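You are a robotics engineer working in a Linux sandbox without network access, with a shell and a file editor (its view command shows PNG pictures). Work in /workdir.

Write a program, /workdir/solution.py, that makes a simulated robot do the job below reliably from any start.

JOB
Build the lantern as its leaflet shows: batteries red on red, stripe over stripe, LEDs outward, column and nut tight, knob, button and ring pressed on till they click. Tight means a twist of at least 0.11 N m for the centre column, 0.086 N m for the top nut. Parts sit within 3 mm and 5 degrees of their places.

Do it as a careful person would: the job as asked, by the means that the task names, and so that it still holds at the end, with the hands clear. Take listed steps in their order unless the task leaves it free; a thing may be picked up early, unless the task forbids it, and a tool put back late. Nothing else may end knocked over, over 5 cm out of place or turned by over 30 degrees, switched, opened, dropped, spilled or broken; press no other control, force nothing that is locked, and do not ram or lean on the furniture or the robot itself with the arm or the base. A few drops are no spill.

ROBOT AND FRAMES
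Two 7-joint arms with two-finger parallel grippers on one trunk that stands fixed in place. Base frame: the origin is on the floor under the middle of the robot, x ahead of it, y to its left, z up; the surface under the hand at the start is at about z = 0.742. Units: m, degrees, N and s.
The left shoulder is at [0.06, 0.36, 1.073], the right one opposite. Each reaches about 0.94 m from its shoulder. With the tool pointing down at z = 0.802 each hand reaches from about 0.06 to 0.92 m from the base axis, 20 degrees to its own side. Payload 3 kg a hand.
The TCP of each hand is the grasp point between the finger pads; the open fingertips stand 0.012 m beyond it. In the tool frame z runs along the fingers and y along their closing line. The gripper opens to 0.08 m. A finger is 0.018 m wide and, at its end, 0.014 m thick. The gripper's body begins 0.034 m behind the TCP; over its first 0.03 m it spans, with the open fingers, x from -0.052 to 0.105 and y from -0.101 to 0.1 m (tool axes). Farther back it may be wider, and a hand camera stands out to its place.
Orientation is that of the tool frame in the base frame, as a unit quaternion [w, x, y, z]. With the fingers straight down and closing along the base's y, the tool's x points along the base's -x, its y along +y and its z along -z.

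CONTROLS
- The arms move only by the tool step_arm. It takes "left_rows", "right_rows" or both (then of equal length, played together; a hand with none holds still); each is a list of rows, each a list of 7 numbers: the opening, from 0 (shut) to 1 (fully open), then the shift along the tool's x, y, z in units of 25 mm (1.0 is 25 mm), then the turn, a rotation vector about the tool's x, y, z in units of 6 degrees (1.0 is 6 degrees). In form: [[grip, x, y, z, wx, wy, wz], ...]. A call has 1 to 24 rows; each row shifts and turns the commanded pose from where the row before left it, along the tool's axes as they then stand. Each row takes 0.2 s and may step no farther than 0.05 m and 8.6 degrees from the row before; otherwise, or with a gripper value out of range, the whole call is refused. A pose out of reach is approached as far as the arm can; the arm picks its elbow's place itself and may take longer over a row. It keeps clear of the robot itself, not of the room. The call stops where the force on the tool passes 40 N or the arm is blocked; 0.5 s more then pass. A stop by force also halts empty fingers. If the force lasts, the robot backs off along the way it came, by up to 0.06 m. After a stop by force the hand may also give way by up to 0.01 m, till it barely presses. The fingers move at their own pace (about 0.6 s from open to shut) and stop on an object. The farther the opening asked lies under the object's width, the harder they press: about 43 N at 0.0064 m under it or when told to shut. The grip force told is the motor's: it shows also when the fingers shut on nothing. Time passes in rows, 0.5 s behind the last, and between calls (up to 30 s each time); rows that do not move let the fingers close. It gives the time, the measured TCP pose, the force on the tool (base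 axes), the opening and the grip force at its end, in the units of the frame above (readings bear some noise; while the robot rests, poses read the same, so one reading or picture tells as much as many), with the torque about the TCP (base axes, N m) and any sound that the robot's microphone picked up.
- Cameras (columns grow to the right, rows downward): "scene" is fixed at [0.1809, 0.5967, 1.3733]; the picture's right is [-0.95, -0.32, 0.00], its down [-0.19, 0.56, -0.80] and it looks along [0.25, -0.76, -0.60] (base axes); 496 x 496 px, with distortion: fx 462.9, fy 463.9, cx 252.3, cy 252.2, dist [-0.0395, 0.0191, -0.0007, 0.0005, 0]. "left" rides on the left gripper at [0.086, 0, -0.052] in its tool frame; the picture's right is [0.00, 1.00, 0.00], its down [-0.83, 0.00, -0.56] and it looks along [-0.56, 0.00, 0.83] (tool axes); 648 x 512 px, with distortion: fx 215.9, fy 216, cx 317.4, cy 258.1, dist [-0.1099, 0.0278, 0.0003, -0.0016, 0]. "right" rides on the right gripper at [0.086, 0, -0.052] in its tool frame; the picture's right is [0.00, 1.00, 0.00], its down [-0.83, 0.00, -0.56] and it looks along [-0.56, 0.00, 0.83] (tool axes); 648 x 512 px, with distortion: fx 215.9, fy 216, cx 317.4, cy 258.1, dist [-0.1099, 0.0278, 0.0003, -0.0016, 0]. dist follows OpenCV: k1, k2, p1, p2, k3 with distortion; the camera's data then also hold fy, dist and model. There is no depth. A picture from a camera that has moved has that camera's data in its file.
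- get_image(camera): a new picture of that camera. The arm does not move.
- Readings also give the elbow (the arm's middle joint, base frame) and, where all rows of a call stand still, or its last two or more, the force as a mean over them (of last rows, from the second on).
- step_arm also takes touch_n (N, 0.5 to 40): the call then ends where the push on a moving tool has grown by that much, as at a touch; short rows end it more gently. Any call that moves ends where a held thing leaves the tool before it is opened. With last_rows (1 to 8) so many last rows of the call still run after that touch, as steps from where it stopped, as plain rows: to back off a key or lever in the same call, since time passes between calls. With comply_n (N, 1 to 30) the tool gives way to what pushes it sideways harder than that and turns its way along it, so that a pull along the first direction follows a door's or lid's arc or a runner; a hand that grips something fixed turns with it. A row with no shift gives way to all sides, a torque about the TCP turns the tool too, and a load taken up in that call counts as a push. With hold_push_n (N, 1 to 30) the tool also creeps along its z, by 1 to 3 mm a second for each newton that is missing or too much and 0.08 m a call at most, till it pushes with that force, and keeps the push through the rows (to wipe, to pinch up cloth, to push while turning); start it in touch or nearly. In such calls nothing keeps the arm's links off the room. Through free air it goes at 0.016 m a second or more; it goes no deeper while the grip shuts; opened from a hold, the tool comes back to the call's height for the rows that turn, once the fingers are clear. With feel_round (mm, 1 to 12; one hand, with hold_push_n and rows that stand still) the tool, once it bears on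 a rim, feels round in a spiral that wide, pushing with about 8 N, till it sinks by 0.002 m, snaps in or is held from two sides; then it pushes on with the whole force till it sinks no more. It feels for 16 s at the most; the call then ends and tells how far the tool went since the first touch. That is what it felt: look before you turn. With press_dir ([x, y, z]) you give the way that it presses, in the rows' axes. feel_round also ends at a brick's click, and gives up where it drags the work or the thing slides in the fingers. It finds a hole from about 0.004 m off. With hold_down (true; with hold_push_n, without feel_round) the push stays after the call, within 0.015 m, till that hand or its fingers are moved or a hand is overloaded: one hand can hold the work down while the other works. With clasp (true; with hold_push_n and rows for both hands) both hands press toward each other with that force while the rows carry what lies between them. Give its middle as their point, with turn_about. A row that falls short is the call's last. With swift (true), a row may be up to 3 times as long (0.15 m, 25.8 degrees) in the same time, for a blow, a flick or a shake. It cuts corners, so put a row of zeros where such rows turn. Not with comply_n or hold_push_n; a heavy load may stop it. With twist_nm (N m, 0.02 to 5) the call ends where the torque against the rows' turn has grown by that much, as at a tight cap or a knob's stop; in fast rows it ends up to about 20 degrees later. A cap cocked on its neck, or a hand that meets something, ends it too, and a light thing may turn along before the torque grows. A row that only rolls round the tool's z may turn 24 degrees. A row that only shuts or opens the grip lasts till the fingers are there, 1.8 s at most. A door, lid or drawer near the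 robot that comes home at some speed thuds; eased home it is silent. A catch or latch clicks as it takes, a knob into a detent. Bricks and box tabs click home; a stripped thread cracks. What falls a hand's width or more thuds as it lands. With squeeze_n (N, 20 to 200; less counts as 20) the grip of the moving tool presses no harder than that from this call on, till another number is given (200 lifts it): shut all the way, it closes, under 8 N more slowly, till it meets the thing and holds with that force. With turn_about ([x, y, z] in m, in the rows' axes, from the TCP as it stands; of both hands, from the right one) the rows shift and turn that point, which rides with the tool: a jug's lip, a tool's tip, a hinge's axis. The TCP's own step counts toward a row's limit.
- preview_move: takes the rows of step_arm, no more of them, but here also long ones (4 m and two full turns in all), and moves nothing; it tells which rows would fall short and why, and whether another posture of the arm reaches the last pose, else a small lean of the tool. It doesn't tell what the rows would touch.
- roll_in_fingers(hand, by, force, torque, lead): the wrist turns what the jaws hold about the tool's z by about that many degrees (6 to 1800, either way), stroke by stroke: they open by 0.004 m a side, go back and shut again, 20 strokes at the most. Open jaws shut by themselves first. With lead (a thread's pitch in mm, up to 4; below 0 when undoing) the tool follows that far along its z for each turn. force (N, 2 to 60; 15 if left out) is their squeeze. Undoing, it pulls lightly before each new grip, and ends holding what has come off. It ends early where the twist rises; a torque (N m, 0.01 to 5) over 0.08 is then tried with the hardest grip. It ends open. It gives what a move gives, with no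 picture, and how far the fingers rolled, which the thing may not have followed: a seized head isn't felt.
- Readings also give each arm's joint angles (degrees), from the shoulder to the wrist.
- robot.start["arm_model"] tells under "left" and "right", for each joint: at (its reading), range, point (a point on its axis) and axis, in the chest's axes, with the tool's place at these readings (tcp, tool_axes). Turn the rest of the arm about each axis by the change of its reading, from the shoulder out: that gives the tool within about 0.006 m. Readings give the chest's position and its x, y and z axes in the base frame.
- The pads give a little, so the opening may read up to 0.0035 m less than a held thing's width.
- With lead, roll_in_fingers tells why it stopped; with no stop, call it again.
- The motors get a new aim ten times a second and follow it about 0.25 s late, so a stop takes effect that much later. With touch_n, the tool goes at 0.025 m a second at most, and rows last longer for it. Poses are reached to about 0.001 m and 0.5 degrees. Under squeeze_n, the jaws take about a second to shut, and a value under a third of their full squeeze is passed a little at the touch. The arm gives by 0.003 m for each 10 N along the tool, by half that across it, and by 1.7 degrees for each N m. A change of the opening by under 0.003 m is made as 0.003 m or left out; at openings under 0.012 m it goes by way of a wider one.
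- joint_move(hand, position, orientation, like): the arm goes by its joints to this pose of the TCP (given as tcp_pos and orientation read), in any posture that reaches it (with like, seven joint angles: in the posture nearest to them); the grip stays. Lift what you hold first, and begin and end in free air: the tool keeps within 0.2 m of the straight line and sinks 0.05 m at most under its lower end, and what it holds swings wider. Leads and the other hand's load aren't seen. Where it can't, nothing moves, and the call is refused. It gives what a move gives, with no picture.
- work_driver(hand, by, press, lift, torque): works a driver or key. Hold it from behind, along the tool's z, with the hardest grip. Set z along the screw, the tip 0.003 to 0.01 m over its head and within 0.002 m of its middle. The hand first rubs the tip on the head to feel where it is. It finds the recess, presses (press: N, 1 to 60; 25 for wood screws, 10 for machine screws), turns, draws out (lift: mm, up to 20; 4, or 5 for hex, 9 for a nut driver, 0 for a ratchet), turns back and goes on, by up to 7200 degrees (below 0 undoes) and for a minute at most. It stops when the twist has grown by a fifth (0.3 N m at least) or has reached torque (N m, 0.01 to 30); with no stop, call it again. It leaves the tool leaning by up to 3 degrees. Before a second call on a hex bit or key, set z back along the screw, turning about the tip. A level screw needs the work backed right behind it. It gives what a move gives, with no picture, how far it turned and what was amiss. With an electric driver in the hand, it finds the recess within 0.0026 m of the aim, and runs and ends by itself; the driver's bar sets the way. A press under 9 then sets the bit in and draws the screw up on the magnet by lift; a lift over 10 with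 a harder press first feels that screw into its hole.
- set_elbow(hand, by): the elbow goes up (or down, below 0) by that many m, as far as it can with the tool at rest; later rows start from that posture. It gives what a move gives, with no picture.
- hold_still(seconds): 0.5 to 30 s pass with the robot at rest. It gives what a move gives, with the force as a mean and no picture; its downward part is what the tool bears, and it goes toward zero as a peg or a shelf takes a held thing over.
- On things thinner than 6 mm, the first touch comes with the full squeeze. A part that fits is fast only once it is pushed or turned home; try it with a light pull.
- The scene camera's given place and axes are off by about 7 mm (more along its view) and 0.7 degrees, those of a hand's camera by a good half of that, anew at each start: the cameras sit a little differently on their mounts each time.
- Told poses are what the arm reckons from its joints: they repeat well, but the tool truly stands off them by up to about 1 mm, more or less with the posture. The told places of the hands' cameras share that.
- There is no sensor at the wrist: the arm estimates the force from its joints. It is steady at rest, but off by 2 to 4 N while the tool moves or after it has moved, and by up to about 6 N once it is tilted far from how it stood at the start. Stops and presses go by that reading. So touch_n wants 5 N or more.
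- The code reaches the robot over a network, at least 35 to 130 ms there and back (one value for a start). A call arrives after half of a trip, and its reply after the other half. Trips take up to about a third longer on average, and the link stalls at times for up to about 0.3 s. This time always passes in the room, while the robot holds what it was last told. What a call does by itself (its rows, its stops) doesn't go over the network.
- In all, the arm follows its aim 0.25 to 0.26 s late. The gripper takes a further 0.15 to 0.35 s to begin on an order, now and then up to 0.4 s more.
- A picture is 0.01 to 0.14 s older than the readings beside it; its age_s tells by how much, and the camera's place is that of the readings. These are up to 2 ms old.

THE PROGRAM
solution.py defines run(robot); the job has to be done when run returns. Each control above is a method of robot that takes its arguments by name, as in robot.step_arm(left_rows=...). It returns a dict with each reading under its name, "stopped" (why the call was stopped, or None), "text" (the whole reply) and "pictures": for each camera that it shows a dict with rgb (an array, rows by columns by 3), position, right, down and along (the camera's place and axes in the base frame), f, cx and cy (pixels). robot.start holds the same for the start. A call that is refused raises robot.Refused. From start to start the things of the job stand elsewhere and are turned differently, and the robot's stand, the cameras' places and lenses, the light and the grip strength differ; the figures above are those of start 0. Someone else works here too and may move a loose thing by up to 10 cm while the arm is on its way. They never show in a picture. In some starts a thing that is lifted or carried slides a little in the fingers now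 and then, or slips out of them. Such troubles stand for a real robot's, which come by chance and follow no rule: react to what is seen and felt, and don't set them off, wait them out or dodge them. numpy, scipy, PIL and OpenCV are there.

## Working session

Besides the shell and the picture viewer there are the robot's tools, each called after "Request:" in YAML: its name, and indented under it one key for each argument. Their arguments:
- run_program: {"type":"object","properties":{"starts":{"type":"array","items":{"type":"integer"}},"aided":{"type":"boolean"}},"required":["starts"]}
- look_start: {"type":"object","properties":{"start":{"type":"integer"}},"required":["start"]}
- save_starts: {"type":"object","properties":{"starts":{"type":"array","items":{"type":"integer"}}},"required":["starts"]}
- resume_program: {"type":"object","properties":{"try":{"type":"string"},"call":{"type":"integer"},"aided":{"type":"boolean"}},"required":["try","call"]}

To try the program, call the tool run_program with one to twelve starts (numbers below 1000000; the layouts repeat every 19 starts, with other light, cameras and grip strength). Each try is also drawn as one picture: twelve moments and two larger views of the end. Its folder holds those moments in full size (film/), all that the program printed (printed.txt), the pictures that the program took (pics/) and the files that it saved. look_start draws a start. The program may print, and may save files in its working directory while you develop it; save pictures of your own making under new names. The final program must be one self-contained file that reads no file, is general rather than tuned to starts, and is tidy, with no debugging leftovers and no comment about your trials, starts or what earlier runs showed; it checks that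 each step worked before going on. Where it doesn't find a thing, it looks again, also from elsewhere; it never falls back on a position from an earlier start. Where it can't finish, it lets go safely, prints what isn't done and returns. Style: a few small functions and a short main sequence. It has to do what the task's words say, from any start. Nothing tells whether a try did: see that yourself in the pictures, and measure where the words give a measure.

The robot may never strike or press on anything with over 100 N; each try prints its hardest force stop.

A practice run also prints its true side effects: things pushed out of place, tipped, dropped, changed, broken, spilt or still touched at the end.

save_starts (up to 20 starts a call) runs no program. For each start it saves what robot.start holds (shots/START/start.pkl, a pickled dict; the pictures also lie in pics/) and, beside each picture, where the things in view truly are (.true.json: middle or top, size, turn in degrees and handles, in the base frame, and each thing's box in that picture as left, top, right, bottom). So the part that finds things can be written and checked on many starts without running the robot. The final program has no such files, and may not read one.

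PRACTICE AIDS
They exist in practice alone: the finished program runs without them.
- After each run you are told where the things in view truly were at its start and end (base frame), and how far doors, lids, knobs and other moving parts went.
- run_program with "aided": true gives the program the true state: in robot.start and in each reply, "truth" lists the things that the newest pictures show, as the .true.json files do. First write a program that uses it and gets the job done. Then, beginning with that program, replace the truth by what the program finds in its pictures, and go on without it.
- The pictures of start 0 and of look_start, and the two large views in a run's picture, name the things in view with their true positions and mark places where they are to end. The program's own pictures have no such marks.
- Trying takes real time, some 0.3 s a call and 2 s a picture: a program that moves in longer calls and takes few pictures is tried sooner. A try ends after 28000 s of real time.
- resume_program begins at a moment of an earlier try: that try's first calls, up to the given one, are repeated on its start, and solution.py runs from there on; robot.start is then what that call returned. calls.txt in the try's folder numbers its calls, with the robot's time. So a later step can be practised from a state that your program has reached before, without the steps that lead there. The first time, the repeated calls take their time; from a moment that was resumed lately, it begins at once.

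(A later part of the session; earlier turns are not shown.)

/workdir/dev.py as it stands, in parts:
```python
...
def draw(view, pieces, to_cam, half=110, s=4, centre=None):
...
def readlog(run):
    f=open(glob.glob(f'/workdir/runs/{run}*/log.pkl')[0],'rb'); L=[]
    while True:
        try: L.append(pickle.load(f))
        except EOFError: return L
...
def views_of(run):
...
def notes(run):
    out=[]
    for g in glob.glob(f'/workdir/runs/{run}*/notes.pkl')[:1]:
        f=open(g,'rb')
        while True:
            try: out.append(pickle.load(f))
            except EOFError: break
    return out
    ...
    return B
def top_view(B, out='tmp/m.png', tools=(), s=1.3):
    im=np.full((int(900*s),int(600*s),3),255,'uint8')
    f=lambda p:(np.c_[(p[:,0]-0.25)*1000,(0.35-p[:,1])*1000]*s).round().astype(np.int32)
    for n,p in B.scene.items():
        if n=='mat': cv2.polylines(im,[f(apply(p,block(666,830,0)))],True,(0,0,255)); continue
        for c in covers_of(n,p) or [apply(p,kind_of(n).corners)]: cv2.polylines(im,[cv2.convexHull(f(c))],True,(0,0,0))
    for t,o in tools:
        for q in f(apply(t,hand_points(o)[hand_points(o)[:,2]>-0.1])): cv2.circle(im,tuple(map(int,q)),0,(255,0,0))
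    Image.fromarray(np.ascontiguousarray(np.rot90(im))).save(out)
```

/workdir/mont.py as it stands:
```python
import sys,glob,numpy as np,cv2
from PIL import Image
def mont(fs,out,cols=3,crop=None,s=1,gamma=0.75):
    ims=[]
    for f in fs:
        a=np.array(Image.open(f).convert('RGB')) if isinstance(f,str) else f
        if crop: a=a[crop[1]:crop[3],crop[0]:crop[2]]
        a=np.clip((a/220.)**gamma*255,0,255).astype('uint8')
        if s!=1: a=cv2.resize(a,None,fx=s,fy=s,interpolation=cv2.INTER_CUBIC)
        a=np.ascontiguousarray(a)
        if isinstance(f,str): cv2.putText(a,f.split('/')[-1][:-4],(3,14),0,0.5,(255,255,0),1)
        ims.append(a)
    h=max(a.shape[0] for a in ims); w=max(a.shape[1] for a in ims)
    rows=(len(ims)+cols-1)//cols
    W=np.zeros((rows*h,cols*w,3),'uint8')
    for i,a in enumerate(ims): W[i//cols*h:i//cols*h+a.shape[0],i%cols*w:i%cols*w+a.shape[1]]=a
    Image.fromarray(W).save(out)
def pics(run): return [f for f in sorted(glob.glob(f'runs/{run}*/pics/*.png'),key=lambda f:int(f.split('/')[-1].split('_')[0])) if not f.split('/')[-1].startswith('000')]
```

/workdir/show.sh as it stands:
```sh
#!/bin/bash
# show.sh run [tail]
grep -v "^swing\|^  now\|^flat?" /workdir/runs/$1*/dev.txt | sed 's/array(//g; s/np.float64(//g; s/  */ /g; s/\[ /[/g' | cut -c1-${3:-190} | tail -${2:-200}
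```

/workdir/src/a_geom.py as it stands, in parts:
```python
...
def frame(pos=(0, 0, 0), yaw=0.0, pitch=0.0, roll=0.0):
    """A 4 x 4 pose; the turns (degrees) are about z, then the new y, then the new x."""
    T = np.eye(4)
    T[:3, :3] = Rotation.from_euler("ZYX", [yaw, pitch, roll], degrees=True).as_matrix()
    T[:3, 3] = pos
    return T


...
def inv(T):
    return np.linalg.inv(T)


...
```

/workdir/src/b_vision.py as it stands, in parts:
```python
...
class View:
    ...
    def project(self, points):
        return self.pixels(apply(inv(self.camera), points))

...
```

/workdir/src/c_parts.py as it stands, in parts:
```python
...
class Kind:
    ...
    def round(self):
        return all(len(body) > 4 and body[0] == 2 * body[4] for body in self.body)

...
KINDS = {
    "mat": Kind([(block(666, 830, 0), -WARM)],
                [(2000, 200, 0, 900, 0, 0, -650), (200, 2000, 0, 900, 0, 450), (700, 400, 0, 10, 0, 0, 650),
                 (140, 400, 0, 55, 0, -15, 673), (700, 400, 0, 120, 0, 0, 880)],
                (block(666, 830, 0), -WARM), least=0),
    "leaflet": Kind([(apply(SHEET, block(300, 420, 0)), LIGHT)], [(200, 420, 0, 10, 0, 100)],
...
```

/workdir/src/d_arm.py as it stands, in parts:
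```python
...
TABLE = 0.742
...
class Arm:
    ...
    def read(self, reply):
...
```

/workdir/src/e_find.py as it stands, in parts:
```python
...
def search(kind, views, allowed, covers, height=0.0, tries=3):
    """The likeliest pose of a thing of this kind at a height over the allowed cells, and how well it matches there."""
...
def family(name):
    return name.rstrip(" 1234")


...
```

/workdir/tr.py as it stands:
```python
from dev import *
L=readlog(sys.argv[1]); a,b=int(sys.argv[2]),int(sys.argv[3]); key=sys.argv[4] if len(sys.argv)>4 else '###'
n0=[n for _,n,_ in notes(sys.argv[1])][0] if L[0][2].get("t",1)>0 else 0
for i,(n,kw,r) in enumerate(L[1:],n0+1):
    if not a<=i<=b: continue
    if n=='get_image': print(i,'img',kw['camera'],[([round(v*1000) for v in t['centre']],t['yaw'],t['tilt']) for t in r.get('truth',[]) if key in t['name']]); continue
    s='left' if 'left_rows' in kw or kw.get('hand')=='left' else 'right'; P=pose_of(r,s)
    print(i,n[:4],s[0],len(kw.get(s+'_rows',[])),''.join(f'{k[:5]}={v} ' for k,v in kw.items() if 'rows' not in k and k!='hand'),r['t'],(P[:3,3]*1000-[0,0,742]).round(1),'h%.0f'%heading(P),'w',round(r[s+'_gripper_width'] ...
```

```bash
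cd /workdir && ./show.sh 040_start66 400 230 | sed -n '/== state button/,$p' | head -70; cat runs/040_start66/printed.txt | tail -12 | cut -c1-250
```

```text
== state button call 139 t 262 cpu 14
plan knob 0.14 False
shift knob 4.56 ([0. , 0. , 14.68, -20.25, -153.82, -4.49]), 2.500000000000111))
see knob [3.61 1.82] 0.18
lost: the knob is not where it was
arm cannot follow [384.72 -421.9 992. -165.63 70.47 0. ] [-10.82 -33.43 0. 163.34 0. 50.08 -144.72] [21.06 -38.93 -34.09 162.2 -25.66 54.44 -124.99]
arm cannot follow [384.74 -380. 992. 160.57 -81.36 0. ] [-3.55 -34.65 0. 164.17 0. 50.46 -129.81] [23.11 -38.43 -28.8 163.32 -21.85 53.55 -113.03]
arm cannot follow [384.74 -421.9 1012. -160.57 81.36 0. ] [-10.82 -35.61 0. 161.59 0. 54.01 -137.08] [20.36 -40.91 -32.03 160.55 -24.14 58.15 -117.89]
arm cannot follow [384.76 -380. 1012. 154.79 -91.88 0. ] [-3.55 -36.83 0. 162.4 0. 54.42 -122.17] [22.22 -40.38 -26.71 161.64 -20.26 57.27 -106.08]
arm cannot follow [384.76 -421.89 1032. -154.79 91.88 0. ] [-10.82 -37.42 0. 159.65 0. 57.76 -129.43] [19.59 -42.43 -29.96 158.71 -22.52 61.61 -110.91]
arm cannot follow [384.76 -380. 1032. 154.79 -91.88 0. ] [-3.55 -38.63 0. 160.43 0. 58.19 -122.17] [22.83 -42.37 -26.15 159.68 -19.83 61.13 -105.84]
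arm cannot follow [384.76 -421.89 1052. -154.79 91.88 0. ] [-10.82 -38.9 0. 157.54 0. 61.35 -129.43] [20.38 -44.13 -29.38 156.6 -22.08 65.31 -110.6 ]
arm cannot follow [384.79 -380. 1052. 148.32 -101.99 0. ] [-3.55 -40.09 0. 158.3 0. 61.79 -114.52] [21.82 -43.47 -24.06 157.64 -18.12 64.4 -99.05]
arm cannot follow [384.79 -421.88 1072. -148.32 101.99 0. ] [-10.81 -40.06 0. 155.27 0. 64.78 -121.79] [19.47 -44.85 -27.31 154.43 -20.37 68.35 -103.79]
arm cannot follow [384.79 -380. 1072. 148.32 -101.99 0. ] [-3.55 -41.24 0. 156. 0. 65.22 -114.52] [22.38 -44.7 -23.48 155.35 -17.61 67.86 -98.91]
arm cannot follow [384.79 -421.88 1092. -148.32 101.99 0. ] [-10.82 -40.93 0. 152.85 0. 68.07 -121.79] [20.21 -45.84 -26.72 152.01 -19.86 71.67 -103.6 ]
arm cannot follow [384.81 -380. 1092. 141.19 -111.64 0. ] [-3.55 -42.07 0. 153.55 0. 68.51 -106.88] [21.17 -45.12 -21.42 152.99 -15.9 70.78 -92.27]
arm cannot follow [384.81 -421.87 1112. -141.19 111.64 0. ] [-10.81 -41.52 0. 150.28 0. 71.23 -114.14] [19.08 -45.92 -24.7 149.55 -18.15 74.4 -96.94]
arm cannot follow [384.81 -380. 1112. 141.19 -111.64 0. ] [-3.55 -42.64 0. 150.96 0. 71.66 -106.88] [21.63 -45.72 -20.85 150.42 -15.38 73.92 -92.23]
arm cannot follow [384.81 -421.87 1132. -141.19 111.64 0. ] [-10.81 -41.87 0. 147.58 0. 74.28 -114.14] [19.71 -46.32 -24.13 146.86 -17.63 77.44 -96.85]
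arm cannot follow [384.81 -380. 1132. 141.19 -111.64 0. ] [-3.55 -42.95 0. 148.24 0. 74.7 -106.88] [22.08 -46.06 -20.31 147.71 -14.86 76.94 -92.22]
arm cannot follow [384.81 -421.87 1152. -141.19 111.64 0. ] [-10.81 -41.99 0. 144.76 0. 77.22 -114.14] [20.28 -46.46 -23.57 144.05 -17.09 80.36 -96.82]
arm cannot follow [384.81 -380. 1152. 141.19 -111.64 0. ] [-3.55 -43.04 0. 145.4 0. 77.63 -106.88] [22.48 -46.15 -19.77 144.88 -14.34 79.85 -92.24]
arm cannot follow [384.81 -421.87 1172. -141.19 111.64 0. ] [-10.81 -41.91 0. 141.82 0. 80.08 -114.14] [20.82 -46.38 -23.03 141.11 -16.56 83.19 -96.82]
arm cannot follow [384.81 -380. 1172. 141.19 -111.64 0. ] [-3.55 -42.93 0. 142.44 0. 80.47 -106.88] [22.85 -46.02 -19.25 141.92 -13.84 82.67 -92.3 ]
arm cannot follow [384.81 -421.87 1192. -141.19 111.64 0. ] [-10.81 -41.65 0. 138.76 0. 82.88 -114.14] [21.29 -46.08 -22.49 138.05 -16.03 85.93 -96.89]
arm cannot follow [384.81 -380. 1192. 141.19 -111.64 0. ] [-3.55 -42.63 0. 139.37 0. 83.25 -106.88] [23.16 -45.69 -18.74 138.85 -13.33 85.41 -92.41]
arm cannot follow [384.81 -421.87 1212. -141.19 111.64 0. ] [-10.81 -41.27 0. 135.48 0. 85.78 -114.14] [21.72 -45.58 -21.98 134.87 -15.51 88.6 -96.99]
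arm cannot follow [384.81 -380. 1212. 141.19 -111.64 0. ] [-3.55 -42.23 0. 136.07 0. 86.15 -106.88] [23.43 -45.17 -18.26 135.65 -12.84 88.09 -92.54]
arm cannot follow [384.81 -421.87 1232. -141.19 111.64 0. ] [-10.82 -40.68 0. 132.15 0. 88.52 -114.14] [22.08 -44.89 -21.49 131.56 -14.98 91.23 -97.15]
arm cannot follow [384.81 -380. 1232. 141.19 -111.64 0. ] [-3.55 -41.61 0. 132.73 0. 88.87 -106.88] [23.65 -44.47 -17.79 132.33 -12.36 90.72 -92.73]
arm cannot follow [384.81 -421.87 1252. -141.19 111.64 0. ] [-10.82 -39.93 0. 128.69 0. 91.23 -114.14] [22.39 -44.03 -21.03 128.13 -14.47 93.81 -97.36]
arm cannot follow [384.79 -380. 1252. 148.32 -101.99 0. ] [-3.56 -40.84 0. 129.27 0. 91.57 -114.52] [25.95 -44.07 -18.62 128.82 -12.85 93.62 -99.44]
arm cannot follow [384.79 -421.88 1272. -148.32 101.99 0. ] [-10.82 -39.02 0. 125.1 0. 93.92 -121.79] [24.77 -43.54 -21.78 124.48 -14.91 96.72 -104.13]
arm cannot follow [384.79 -380. 1272. 148.32 -101.99 0. ] [-3.56 -39.92 0. 125.67 0. 94.24 -114.52] [26.07 -43.02 -18.17 125.24 -12.35 96.18 -99.73]
arm cannot follow [384.72 -421.9 991.97 -165.63 70.47 0. ] [-10.82 -33.43 0. 163.34 0. 50.07 -144.72] [21.05 -38.93 -34.09 162.2 -25.65 54.43 -124.99]
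arm cannot follow [384.74 -380. 991.96 160.57 -81.36 0. ] [-3.55 -34.64 0. 164.18 0. 50.45 -129.81] [23.11 -38.42 -28.79 163.32 -21.85 53.54 -113.03]
arm cannot follow [384.72 -421.9 991.97 -165.63 70.47 0. ] [-10.82 -33.43 0. 163.34 0. 50.07 -144.72] [21.05 -38.93 -34.09 162.2 -25.65 54.43 -124.99]
arm cannot follow [384.74 -380. 991.96 160.57 -81.36 0. ] [-3.55 -34.64 0. 164.18 0. 50.45 -129.81] [23.11 -38.42 -28.79 163.32 -21.85 53.54 -113.03]
arm cannot follow [384.72 -421.9 991.97 -165.63 70.47 0. ] [-10.82 -33.43 0. 163.34 0. 50.07 -144.72] [21.05 -38.93 -34.09 162.2 -25.65 54.43 -124.99]
arm cannot follow [384.74 -380. 991.96 160.57 -81.36 0. ] [-3.55 -34.64 0. 164.18 0. 50.45 -129.81] [23.11 -38.42 -28.79 163.32 -21.85 53.54 -113.03]
arm cannot follow [384.72 -421.9 991.97 -165.63 70.47 0. ] [-10.82 -33.43 0. 163.34 0. 50.07 -144.72] [21.05 -38.93 -34.09 162.2 -25.65 54.43 -124.99]
arm cannot follow [384.74 -380. 991.96 160.57 -81.36 0. ] [-3.55 -34.64 0. 164.18 0. 50.45 -129.81] [23.11 -38.42 -28.79 163.32 -21.85 53.54 -113.03]
arm cannot follow [384.72 -421.9 991.97 -165.63 70.47 0. ] [-10.82 -33.43 0. 163.34 0. 50.07 -144.72] [21.05 -38.93 -34.09 162.2 -25.65 54.43 -124.99]
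arm cannot follow [384.74 -380. 991.96 160.57 -81.36 0. ] [-3.55 -34.64 0. 164.18 0. 50.45 -129.81] [23.11 -38.42 -28.79 163.32 -21.85 53.54 -113.03]
NO WAY [385. -421.8 991.8 53.45 -171.88 -0. ] [2.1 -34.2 -14. 163.2 -10.1 50.6 -37.5] [384.68 -421.92 992. -173.53 47.82 0. ]
arm cannot follow [399.76 -412.19 1137.52 -160.11 82.2 0.01] [-8.77 -39.28 0. 145.13 0.03 74.14 -134.43] [23.63 -44.15 -25.58 144.43 -17.88 77.39 -117.01]
arm cannot follow [399.76 -376.89 1137.52 -160.11 82.2 0.01] [-2.89 -40. 0. 145.6 0.03 74.39 -128.54] [25.37 -43.68 -22.38 145.06 -15.6 76.87 -113.29]
arm cannot follow [399.76 -412.19 1154.36 -160.11 82.2 0.01] [-8.78 -39.41 0. 142.77 0.03 76.63 -134.43] [23.92 -44.23 -24.99 142.08 -17.35 79.81 -117.09]
arm cannot follow [399.76 -376.89 1154.36 -160.11 82.2 0.01] [-2.89 -40.12 0. 143.23 0.03 76.87 -128.54] [25.6 -43.75 -21.84 142.69 -15.12 79.3 -113.37]
arm cannot follow [399.76 -412.19 1171.21 -160.11 82.2 0.01] [-8.78 -39.4 0. 140.32 0.03 79.07 -134.43] [24.18 -44.14 -24.42 139.64 -16.83 82.17 -117.2 ]
arm cannot follow [399.76 -376.89 1171.21 -160.11 82.2 0.01] [-2.89 -40.09 0. 140.77 0.03 79.31 -128.54] [25.81 -43.67 -21.32 140.24 -14.64 81.67 -113.49]
arm cannot follow [399.76 -412.19 1188.05 -160.11 82.2 0.01] [-8.78 -39.26 0. 137.78 0.03 81.46 -134.42] [24.42 -43.92 -23.87 137.11 -16.32 84.48 -117.34]
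arm cannot follow [394.73 -377.93 1176.03 -165.36 71.06 0.01] [-3.11 -41. 0. 140.66 0.02 80.33 -136.6 ] [27.59 -45.12 -22.35 140.03 -15.7 83.11 -120.2 ]
arm cannot follow [399.76 -412.19 1204.89 -160.11 82.2 0.01] [-8.78 -38.98 0. 135.16 0.03 83.81 -134.42] [24.64 -43.55 -23.35 134.49 -15.82 86.74 -117.51]
arm cannot follow [394.73 -377.93 1193.93 -165.36 71.06 0.01] [-3.11 -40.76 0. 137.91 0.02 82.83 -136.6 ] [27.81 -44.8 -21.79 137.29 -15.16 85.54 -120.35]
arm cannot follow [394.73 -415.43 1211.82 -165.36 71.06 0.01] [-9.44 -39.64 0. 134.59 0.02 85.03 -142.93] [26.39 -44.89 -24.41 133.8 -16.92 88.48 -124.51]
arm cannot follow [394.73 -377.93 1211.82 -165.36 71.06 0.01] [-3.11 -40.44 0. 134.98 0.02 85.45 -136.6 ] [27.99 -44.32 -21.26 134.45 -14.64 87.92 -120.54]
arm cannot follow [394.73 -415.43 1229.72 -165.36 71.06 0.01] [-9.44 -39.2 0. 131.54 0.02 87.65 -142.93] [26.6 -44.26 -23.86 130.87 -16.36 90.81 -124.74]
arm cannot follow [394.73 -377.93 1229.72 -165.36 71.06 0.01] [-3.11 -39.93 0. 132.02 0.02 87.91 -136.6 ] [28.14 -43.7 -20.75 131.51 -14.13 90.27 -120.76]
arm cannot follow [394.73 -415.43 1247.61 -165.36 71.06 0.01] [-9.44 -38.59 0. 128.48 0.02 90.1 -142.93] [26.77 -43.49 -23.34 127.84 -15.8 93.1 -125.01]
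arm cannot follow [394.73 -377.93 1247.61 -165.36 71.06 0.01] [-3.11 -39.3 0. 128.95 0.02 90.35 -136.6 ] [28.25 -42.95 -20.27 128.47 -13.63 92.59 -121.02]
arm cannot follow [394.73 -415.43 1265.51 -165.36 71.06 0.01] [-9.44 -37.84 0. 125.31 0.02 92.53 -142.93] [26.9 -42.58 -22.85 124.69 -15.26 95.38 -125.32]
arm cannot follow [389.71 -378.96 1258.75 -169.85 59.58 0.01] [-3.33 -39.71 0. 127.54 0.01 92.16 -144.66] [30.18 -43.81 -20.98 126.98 -14.37 94.72 -127.85]
arm cannot follow [389.71 -418.68 1277.7 -169.85 59.58 0.01] [-10.13 -38.01 0. 123.58 0.01 94.43 -151.46] [28.77 -43.35 -23.66 122.86 -16.11 97.68 -132.46]
arm cannot follow [389.71 -378.96 1277.7 -169.85 59.58 0.01] [-3.33 -38.8 0. 124.09 0.01 94.71 -144.66] [30.24 -42.74 -20.49 123.56 -13.82 97.11 -128.2 ]
arm cannot follow [389.71 -418.68 1296.65 -169.85 59.58 0.01] [-10.13 -36.99 0. 120. 0.01 96.99 -151.46] [28.84 -42.11 -23.18 119.32 -15.51 100.04 -132.89]
arm cannot follow [389.71 -378.96 1296.65 -169.85 59.58 0.01] [-3.33 -37.76 0. 120.51 0.01 97.25 -144.66] [30.25 -41.53 -20.04 120.01 -13.29 99.5 -128.6 ]
arm cannot follow [389.71 -418.68 1315.59 -169.85 59.58 0.01] [-10.13 -35.83 0. 116.27 0.01 99.56 -151.46] [28.86 -40.72 -22.74 115.63 -14.93 102.4 -133.39]
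arm cannot follow [384.68 -380. 1312. -173.53 47.82 0. ] [-3.56 -37.63 0. 118.03 0. 99.6 -152.74] [32.19 -41.77 -20.58 117.47 -13.84 102.09 -135.6 ]
FAILED knob at call 186
Traceback (most recent call last):
  File "solution.py", line 1544, in bring
    k = fetch(bench, kind, targets, snug, 0.25 if attempt < 5 else 0.05)
  File "solution.py", line 1532, in fetch
    raise Trouble(f"no hand can get at the {kind}")
<run_path>.Trouble: no hand can get at the knob
```

```bash
cd /workdir && sed -i 's/\^flat?"/^flat?\\|^arm cannot"/' show.sh && cat show.sh && ./show.sh 040_start66 400 230 | sed -n '/== state button/,$p' | head -60; python3 - <<'E'
from dev import *
L,V=views_of('040_start71')
print([(v.n,v.side) for v in V][-22:])
for i,(n,kw,r) in enumerate(L):
    if n=='get_image' and i>420: print(i,kw,[(t['name'],[round(v*1000) for v in t['centre']],t['yaw'],t['tilt']) for t in r.get('truth',[]) if 'rod' in t['name'] and t['centre'][0]>0.5])
E
```

```text
#!/bin/bash
# show.sh run [tail]
grep -v "^swing\|^  now\|^flat?\|^arm cannot" /workdir/runs/$1*/dev.txt | sed 's/array(//g; s/np.float64(//g; s/  */ /g; s/\[ /[/g' | cut -c1-${3:-190} | tail -${2:-200}
== state button call 139 t 262 cpu 14
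plan knob 0.14 False
shift knob 4.56 ([0. , 0. , 14.68, -20.25, -153.82, -4.49]), 2.500000000000111))
see knob [3.61 1.82] 0.18
lost: the knob is not where it was
NO WAY [385. -421.8 991.8 53.45 -171.88 -0. ] [2.1 -34.2 -14. 163.2 -10.1 50.6 -37.5] [384.68 -421.92 992. -173.53 47.82 0. ]
look for knob [0.34 -0.41] 3 0.31 ([471.63, 17.79, 789.44, -2.62, -2.8 , -86.02]), [471.6 , 18.18, 795.93]), 3)
plan knob 1.32 False
gripped knob right 0.0 [479.6 14.3 814.3 73.45 -163.39 4.66] [28.6 28.1 12.9 122.5 -16.3 32.7 5.7] 332.5
lost: the knob was missed by the fingers
look for knob [0.47 0.02] 3 0.27 ([489.43, 40.49, 798.22, 74.59, -44.45, 99.06]), [492.4 , 34.99, 800.01]), 74)
plan knob -0.85 False
shift knob -1.0 None
push knob None
#186 pos [471.7 18.5 130.2] F [0.2 -0.2 0.5] T [0.15, -0.06, 0.03] w 0.0 18.6 
== state failed call 187 t 362 cpu 84
[(342, 'right'), (351, 'right'), (365, 'right'), (374, 'right'), (387, 'right'), (396, 'right'), (409, 'right'), (420, 'right'), (423, 'right'), (426, 'right'), (429, 'right'), (438, 'right'), (441, 'right'), (445, 'right'), (471, 'left'), (474, 'left'), (478, 'left'), (512, 'right'), (536, 'right'), (539, 'right'), (542, 'right'), (543, 'right')]
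423 {'camera': 'right'} []
426 {'camera': 'right'} []
429 {'camera': 'right'} [('guard rod', [615, -386, 794], -90.0, 0)]
438 {'camera': 'right'} [('guard rod', [615, -386, 794], -89.0, 0)]
441 {'camera': 'right'} [('guard rod', [615, -386, 794], -89.0, 0)]
445 {'camera': 'right'} [('guard rod', [615, -386, 794], -89.0, 0)]
471 {'camera': 'left'} [('guard rod', [720, 200, 745], 120.0, 90), ('guard rod', [615, -386, 794], -89.0, 0)]
474 {'camera': 'left'} [('guard rod', [720, 200, 745], 120.0, 90), ('guard rod', [615, -386, 794], -89.0, 0)]
478 {'camera': 'left'} [('guard rod', [720, 200, 745], 120.0, 90), ('guard rod', [615, -386, 794], -89.0, 0)]
512 {'camera': 'right'} [('guard rod', [615, -386, 794], -89.0, 0)]
522 {'camera': 'scene'} [('guard rod', [615, -386, 794], -89.0, 0)]
536 {'camera': 'right'} [('guard rod', [615, -386, 794], -89.0, 0)]
539 {'camera': 'right'} [('guard rod', [615, -386, 794], -89.0, 0)]
542 {'camera': 'right'} [('guard rod', [615, -386, 794], -89.0, 0)]
543 {'camera': 'right'} [('guard rod', [615, -386, 794], -89.0, 0)]
```

```bash
cd /workdir && ./show.sh 040_start66 400 230 | head -24; python3 - <<'E'
from dev import *
L,V=views_of('040_start66')
for i,(n,kw,r) in enumerate(L):
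    t=[(t['name'],[round(v*1000) for v in t['centre']],t['yaw'],t['tilt']) for t in r.get('truth',[]) if 'knob' in t['name']]
    if n in('start','get_image') and t: print(i,kw,t)
print([(v.n,v.side) for v in V])
E
python3 tr.py 040_start66 139 187 knob | cut -c1-200
```

```text
find mat 0.5 [684.77 -30.39 -0.46]
find leaflet 0.53 [789.14 -11.96 -2.03]
find deck 0.75 [541.9 314.47 -84.76]
find hood 0.7 [527.91 -300.81 1.07]
find base 0.86 [607.17 -43.05 -124.32]
find rod rack 0.84 [665.51 -265.41 -0.09]
find board rack 0.86 [638.79 255.03 0.17]
find battery 1 0.79 [690.52 322.13 126.02]
find battery 2 0.69 [426.3 146.64 112.41]
find retainer 0.75 [404.95 -381.02 0.28]
find ring 0.81 [540.39 -439.29 -109.65]
find nut 0.85 [413.56 -55.67 0.35]
find button 0.83 [727.29 122. -0.03]
find knob 0.32 [336.1 363.41 -0.08]
find globe 0.78 [758.11 -375.25 -0.4 ]
find knob 0.5 [335.57 -412.54 -0.01]
== state survey call 21 t 47 cpu 12
shift base 4.69 ([-44.7 , 0. , 25.5 , -127.28, 127.28, 0. ]), 0.0))
see base [0.1 -0.95] 0.9
floor [0.03 0.02 -0.5 ] [0.2 0.7 1.4]
gripped base left 2.5 [632.7 -5.3 767. 52.17 172.15 0. ] [22.1 48.5 11.6 93.9 -13.8 38.9 7. ] 74.8
table base [522.24 38.77 767.5 46.59 173.87 -0. ] [0.46 -0.47 -0.3 ]
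 truth [('ern base', [501, -1], -120.0, 0, 0)] mine [500.6 -0.55 -119.8 ]
== state base call 43 t 89 cpu 13
0 {} [('dimmer knob', [701, -214, 749], -146.0, 0)]
6 {'camera': 'left'} [('dimmer knob', [701, -214, 749], -146.0, 0)]
8 {'camera': 'left'} [('dimmer knob', [701, -214, 749], -146.0, 0)]
10 {'camera': 'left'} [('dimmer knob', [701, -214, 749], -146.0, 0)]
13 {'camera': 'right'} [('dimmer knob', [701, -214, 749], -146.0, 0)]
15 {'camera': 'right'} [('dimmer knob', [701, -214, 749], -146.0, 0)]
17 {'camera': 'right'} [('dimmer knob', [701, -214, 749], -146.0, 0)]
21 {'camera': 'right'} [('dimmer knob', [701, -214, 749], -146.0, 0)]
27 {'camera': 'left'} [('dimmer knob', [701, -214, 749], -146.0, 0)]
43 {'camera': 'scene'} [('dimmer knob', [701, -214, 749], -146.0, 0)]
44 {'camera': 'scene'} [('dimmer knob', [701, -214, 749], -146.0, 0)]
51 {'camera': 'right'} [('dimmer knob', [701, -214, 749], -146.0, 0)]
60 {'camera': 'right'} [('dimmer knob', [701, -214, 749], -146.0, 0)]
75 {'camera': 'scene'} [('dimmer knob', [701, -214, 749], -146.0, 0)]
81 {'camera': 'left'} [('dimmer knob', [701, -214, 749], -146.0, 0)]
89 {'camera': 'left'} [('dimmer knob', [701, -214, 749], -146.0, 0)]
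95 {'camera': 'scene'} [('dimmer knob', [701, -214, 749], -146.0, 0)]
98 {'camera': 'left'} [('dimmer knob', [701, -214, 749], -146.0, 0)]
106 {'camera': 'left'} [('dimmer knob', [701, -214, 749], -146.0, 0)]
113 {'camera': 'scene'} [('dimmer knob', [701, -214, 749], -146.0, 0)]
116 {'camera': 'left'} [('dimmer knob', [701, -214, 749], -146.0, 0)]
124 {'camera': 'left'} [('dimmer knob', [701, -214, 749], -146.0, 0)]
139 {'camera': 'scene'} [('dimmer knob', [701, -214, 749], -146.0, 0)]
145 {'camera': 'right'} [('dimmer knob', [701, -214, 749], -146.0, 0)]
148 {'camera': 'right'} [('dimmer knob', [701, -214, 749], -146.0, 0)]
151 {'camera': 'right'} [('dimmer knob', [701, -214, 749], -146.0, 0)]
159 {'camera': 'right'} [('dimmer knob', [701, -214, 749], -146.0, 0)]
178 {'camera': 'left'} [('dimmer knob', [701, -214, 749], -146.0, 0)]
182 {'camera': 'left'} [('dimmer knob', [701, -214, 749], -146.0, 0)]
186 {'camera': 'left'} [('dimmer knob', [701, -214, 749], -146.0, 0)]
187 {'camera': 'left'} [('dimmer knob', [701, -214, 749], -146.0, 0)]
[(6, 'left'), (8, 'left'), (10, 'left'), (13, 'right'), (15, 'right'), (17, 'right'), (21, 'right'), (27, 'left'), (51, 'right'), (60, 'right'), (81, 'left'), (89, 'left'), (98, 'left'), (106, 'left'), (116, 'left'), (124, 'left'), (145, 'right'), (148, 'right'), (151, 'right'), (159, 'right'), (178, 'left'), (182, 'left'), (186, 'left'), (187, 'left')]
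139 img scene [([701, -214, 749], -146.0, 0)]
140 step l 9  269.2 [536.1 -20.2 357.7] h-30 w 0.0 18.2 F [-0.5, 0.7, -1.0]  
141 step l 3  270.4 [535.2 -20.9 357.5] h-30 w 0.0 18.9 F [0.1, 1.0, -1.4]  
142 join l 0 posit=[0.48, 0.36, 1.38] orien=[6.123233995736766e-17, 0.0, 1.0, 0.0] like=[0.008964563763114409, -16.91252210078296, 0.0, 90.49816401887256, -0.0053819386287699165, 106.42391309009868, 0
143 step r 16  277.8 [ 345.2 -415.   162.4] h-15 w 27.8 0.0 F [-0.4, -1.7, -1.2]  
144 step r 9  280.1 [ 346.4 -415.4   62. ] h-15 w 27.8 0.1 F [0.6, 0.2, -1.5]  
145 img right [([701, -214, 749], -146.0, 0)]
146 step r 17  284.3 [ 385.1 -420.9  250.6] h-81 w 27.8 0.0 F [-0.8, -0.2, -0.2]  
147 step r 3  285.4 [ 384.8 -422.   249.8] h-81 w 27.8 0.1 F [0.6, -0.2, 0.9]  
148 img right [([701, -214, 749], -146.0, 0)]
149 step r 18  289.8 [ 384.5 -422.   249.7] h34 w 27.8 0.0 F [0.6, -1.2, 0.6]  
150 step r 3  291.0 [ 385.  -421.8  249.8] h35 w 27.8 0.1 F [-0.7, -0.7, -0.4]  
151 img right [([701, -214, 749], -146.0, 0)]
152 step r 10  295.0 [ 479.4 -280.1  357.9] h35 w 27.8 0.0 F [0.7, -0.8, -0.4]  
153 step r 3  296.1 [ 480.5 -279.9  358. ] h34 w 27.8 0.1 F [0.3, -0.7, -1.1]  
154 join r 0 posit=[0.48, -0.36, 1.38] orien=[6.123233995736766e-17, 0.0, 1.0, 0.0] like=[-0.02096764474228924, -16.92584745364313, 0.0, 90.50221629212356, 0.000888008584869871, 106.41590469912315, -0
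155 step r 22  304.5 [ 384.2 -421.4  630.6] h149 w 27.8 0.0 F [0.7, -0.7, -0.9]  
156 set_ r 0 by=0.2  305.6 [ 384.3 -421.3  630.6] h149 w 27.8 0.0 F [0.0, -0.3, -0.3]  
157 step r 24  311.0 [ 385.4 -422.6  280.1] h149 w 27.8 0.1 F [0.0, -0.3, 1.2]  
158 step r 4  312.3 [ 385.2 -423.1  251. ] h149 w 27.8 0.1 F [-0.9, -0.9, 0.1]  
159 img right [([701, -214, 749], -146.0, 0)]
160 step r 16  318.8 [473.5  20.2 212.9] h49 w 31.8 0.1 F [0.4, -0.8, 0.7]  
161 step r 9  321.2 [470.8  20.3 115.3] h49 w 31.8 0.1 F [-0.6, -1.0, -0.3]  
162 step r 4  322.5 [471.3  20.3  89.5] h49 w 31.8 0.1 F [-0.7, 0.2, 0.2]  
163 step r 9 touch=8  324.9 [472.1  20.   71.7] h49 w 32.0 0.2 F [-0.3, -0.7, 7.0]  
164 step r 3  326.1 [472.4  20.2  71.6] h48 w 31.8 0.0 F [-3.8, -3.2, 21.1]  
165 step r 3  327.2 [472.   19.8  71.4] h49 w 31.8 0.1 F [-6.5, -5.0, 36.2]  
166 step r 3  328.1 [472.5  20.9  73.2] h49 w 31.8 0.0 F [0.4, 1.1, 1.9] stopped in row 2 (right hand): the force on the tool passed its limit at 50 
167 step r 3  329.2 [473.   19.8  71.7] h49 w 31.8 0.2 F [-2.9, -1.4, 18.2]  
168 step r 1 squee=200  330.4 [479.3  15.   72.2] h48 w 0.0 0.2 F [-0.1, -0.3, 0.9] stopped in row 1 (right hand): the force on the tool passed its limit at 55 
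169 step r 1  331.4 [479.6  14.2  71.9] h48 w 32.0 0.0 F [-1.4, -0.3, -0.4]  
170 step r 1 squee=200  332.5 [479.6  14.3  72.3] h48 w 0.0 18.5 F [-0.7, -0.8, 1.0]  
171 step r 1  333.7 [479.6  14.3  72.3] h48 w 32.0 0.0 F [-0.6, -0.4, 0.2]  
172 step r 6  335.4 [471.1  21.  104.2] h49 w 32.0 0.0 F [-0.4, -0.8, -1.1]  
173 step r 9  337.8 [480.3  22.3 357.9] h49 w 32.0 0.0 F [-0.9, -0.5, -0.3]  
174 step r 3  339.0 [479.8  21.1 357.9] h49 w 32.0 0.1 F [0.0, -0.6, -0.6]  
175 join r 0 posit=[0.48, -0.36, 1.38] orien=[6.123233995736766e-17, 0.0, 1.0, 0.0] like=[-0.02096764474228924, -16.92584745364313, 0.0, 90.50221629212356, 0.000888008584869871, 106.41590469912315, -0
176 step l 17  346.2 [471.9  17.9 231.1] h30 w 0.0 18.4 F [-0.3, 0.2, 0.6]  
177 step l 9  348.6 [472.4  17.6 130.4] h31 w 0.0 18.7 F [-0.4, 0.9, 0.1]  
178 img left [([701, -214, 749], -146.0, 0)]
179 step l 18  352.9 [471.8  17.3 130.3] h-85 w 0.0 18.6 F [0.4, -0.6, 0.6]  
180 set_ l 0 by=0.2  353.9 [471.4  17.5 130. ] h-85 w 0.0 18.5 F [0.9, -0.9, 0.6]  
181 step l 3  355.1 [471.7  17.5 130. ] h-85 w 0.0 19.1 F [1.1, -1.1, 0.6]  
182 img left [([701, -214, 749], -146.0, 0)]
183 step l 18  359.4 [471.8  17.7 130. ] h160 w 0.0 18.7 F [1.5, 0.1, 0.3]  
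184 set_ l 0 by=0.2  360.9 [472.1  17.6 130.3] h160 w 0.0 18.5 F [-0.2, -0.1, 0.2]  
185 step l 3  362.1 [471.7  18.5 130.2] h160 w 0.0 18.6 F [0.2, -0.2, 0.5]  
186 img left [([701, -214, 749], -146.0, 0)]
187 img left [([701, -214, 749], -146.0, 0)]
```

```bash
cd /workdir && cat > tmp/a.py <<'E'
from dev import *
L,V=views_of('040_start66')
K=KINDS['knob']
ims=[]
for v in V[:7]:
    for P in (frame((0.701,-0.214,TABLE)),frame((0.3356,-0.4125,TABLE))):
        uv=v.project(P[:3,3][None])[0]
        if 0<uv[0]<648 and 0<uv[1]<512:
            im=draw(v,K.looks,inv(v.camera)@P,half=45,s=3.5); cv2.putText(im,str(v.n),(5,20),0,0.7,(255,255,0),2); ims.append(im)
print(len(ims))
while len(ims)%4: ims.append(ims[0]*0)
Image.fromarray(np.vstack([np.hstack(ims[i:i+4]) for i in range(0,len(ims),4)])).save('tmp/m.png')
E
cp tmp/a.py a_tmp.py; python3 a_tmp.py
```

```text
10
```

View /workdir/tmp/m.png

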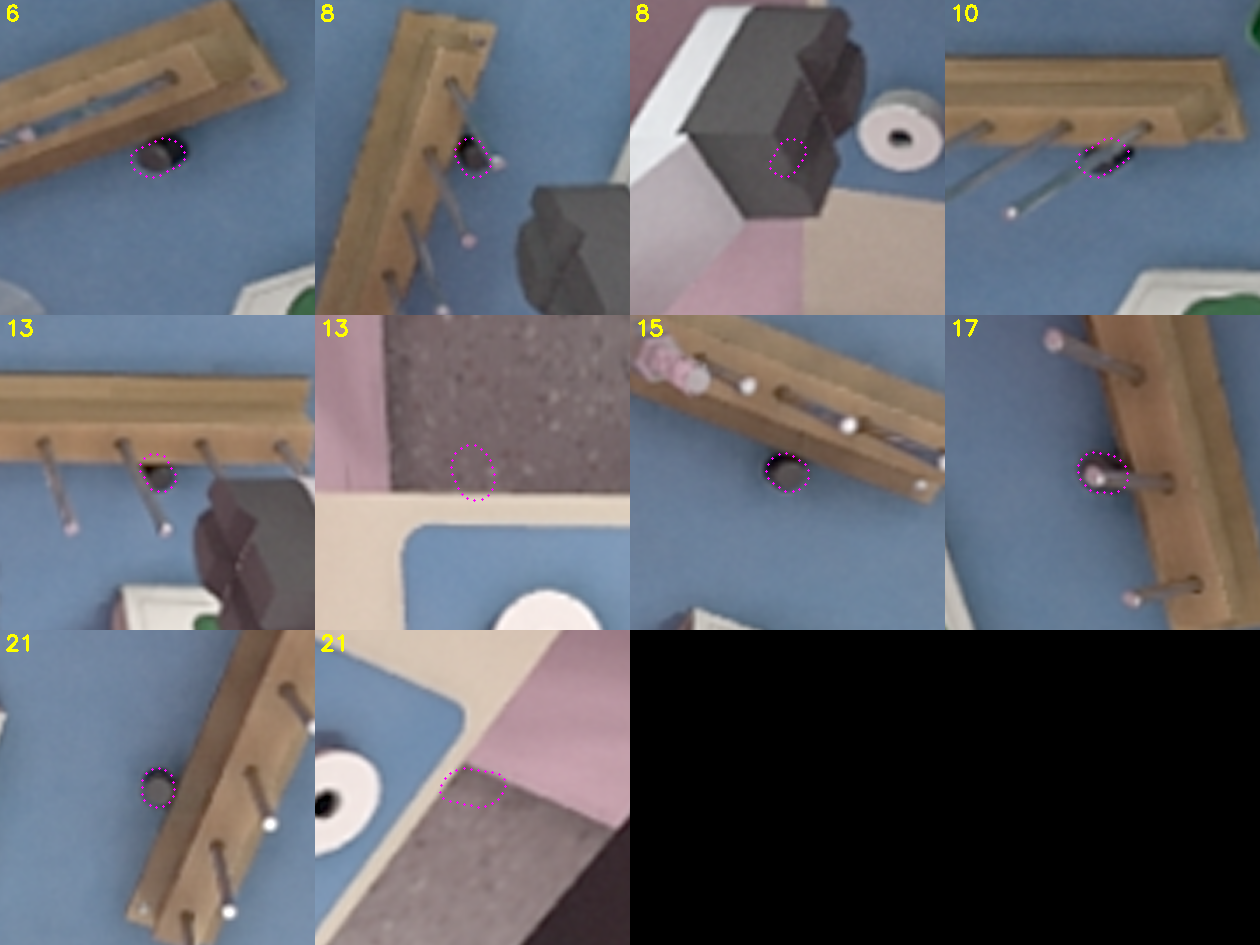

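```bash
cd /workdir && cat detect_test.py | head -40; cat > fall_set.py <<'E'
"""collects past fallen searches: run, name, spot, view numbers, likely, truth"""
from dev import *
import re,os
NAMES={'rod':'guard rod','knob':'dimmer knob'}
out=[]
for d in sorted(glob.glob('runs/0[2-9]*')):
    r=d.split('/')[-1]
    if not os.path.exists(d+'/dev.txt') or int(r[:3])<int(sys.argv[1]): continue
    T=open(d+'/dev.txt').read().split('\n')
    if not any(l.startswith('look for') for l in T): continue
    L=readlog(r); S=[(n,x) for k,n,x in notes(r) if k=='state']
    if L[0][2].get('t',1)>0 or not S: continue
    I=[i for i,l in enumerate(L) if l[0]=='get_image' and l[1]['camera']!='scene']
    k=None; last=None; first=False
    for l in T:
        if l.startswith('== state'):
            n=int(re.search(r'call (\d+)',l)[1]); k=sum(i<=n for i in I); st=[x for m,x in S if m==n][0]; scene=dict(st['scene'])
        elif k is None: continue
        elif l.startswith('lantern searched'): k+=2
        elif re.match('see |lantern |turn ',l): k+=1
        elif l.startswith('LOST'): last=[float(v) for v in re.search(r'\[(.*?)\]',l)[1].split()]
        elif l.startswith('lost:'): how=l; first=True
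        elif l.startswith('look for'):
            m=re.match(r'look for (.*?) \[(.*?)\] (\d) (\S+)',l); c=int(m[3]); ns=I[k:k+c]; k+=c
            if c>1: out.append(dict(run=r,name=m[1],spot=np.array([float(v) for v in m[2].split()]),ns=ns,score=float(m[4]),scene=scene,built=st['built'],how=how,first=first,
                drop=last if 'slipped' in how else None,truth=L[ns[-1]][2].get('truth',[])+L[ns[0]][2].get('truth',[])))
            first=False
pickle.dump(out,open('fall_set.pkl','wb'))
print(len(out)); import collections; print(collections.Counter(family(o['name']) for o in out))
print({t['name'] for o in out for t in o['truth']})
E
python3 fall_set.py 20
```

```text
from dev import *
import dev
RUNS=sorted(d.split('/')[-1] for g in (sys.argv[1:] or ['009_','010_']) for d in glob.glob(f'runs/{g}*'))
NAMES={'base':'lantern base','deck':'lantern deck','hood':'lantern hood','battery':'battery','retainer':'board retainer','globe':'clear globe','knob':'dimmer knob','rod':'guard rod','board':'led board','button':'switch button','nut':'top nut','ring':'hanging ring'}
def one(r):
    L,V=views_of(r); V=V[:6]; t0=time.time(); tr=L[0][2].get('truth',[]); sc={}
    dev.log=lambda *a:sc.__setitem__(a[1],'%.2f'%a[2])
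    for W in (V[:3],V[3:]):
        m=mount_by_fingers(W[0])
        for v in W: v.mount=m
    S=Scene(); S.map_table([V[:3],V[3:]])
    line=r[9:]+' %.0fs'%(time.time()-t0)
    for n in list(sc)[2:]:
        k=n.rstrip(' 1234'); line+='|%s %s'%(k[:3],sc.get(n,''))
        if n not in S: line+=' MISSING'; continue
        p=S[n]; c=apply(p,kind_of(n).middle)
        T=[t for t in tr if t['name']==NAMES.get(k)]
        if T:
            t=min(T,key=lambda t:norm(c[:2]-t['centre'][:2])); e=norm(c[:2]-t['centre'][:2])*1000
            if e>2: line+=' e%.0f'%e
            if k in ('base','deck','battery') and abs(wrap(yaw_of(p)-t['yaw']))>1.5: line+=' y%.0f'%wrap(yaw_of(p)-t['yaw'])
    print(line,flush=True)
    pickle.dump((dict(S),[v.mount for v in V]),open(f'tmp/det_{r}.pkl','wb'))
from multiprocessing import Pool
cv2.setNumThreads(1)
with Pool(2) as P: P.map(one,RUNS,1)
91
Counter({'rod': 21, 'knob': 17, 'ring': 12, 'globe': 11, 'battery': 8, 'button': 7, 'hood': 6, 'retainer': 3, 'board': 3, 'base': 2, 'column': 1})
{'battery', 'white flat plug', 'clear globe', 'guard rod', 'top nut', 'lantern leaflet', 'board retainer', 'blue work lamp', 'centre column', 'white lead', 'lantern base', 'dimmer knob', 'switch button', 'lantern hood', 'hanging ring', 'white round plug', 'green work lamp', 'led board', 'lantern deck'}
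```

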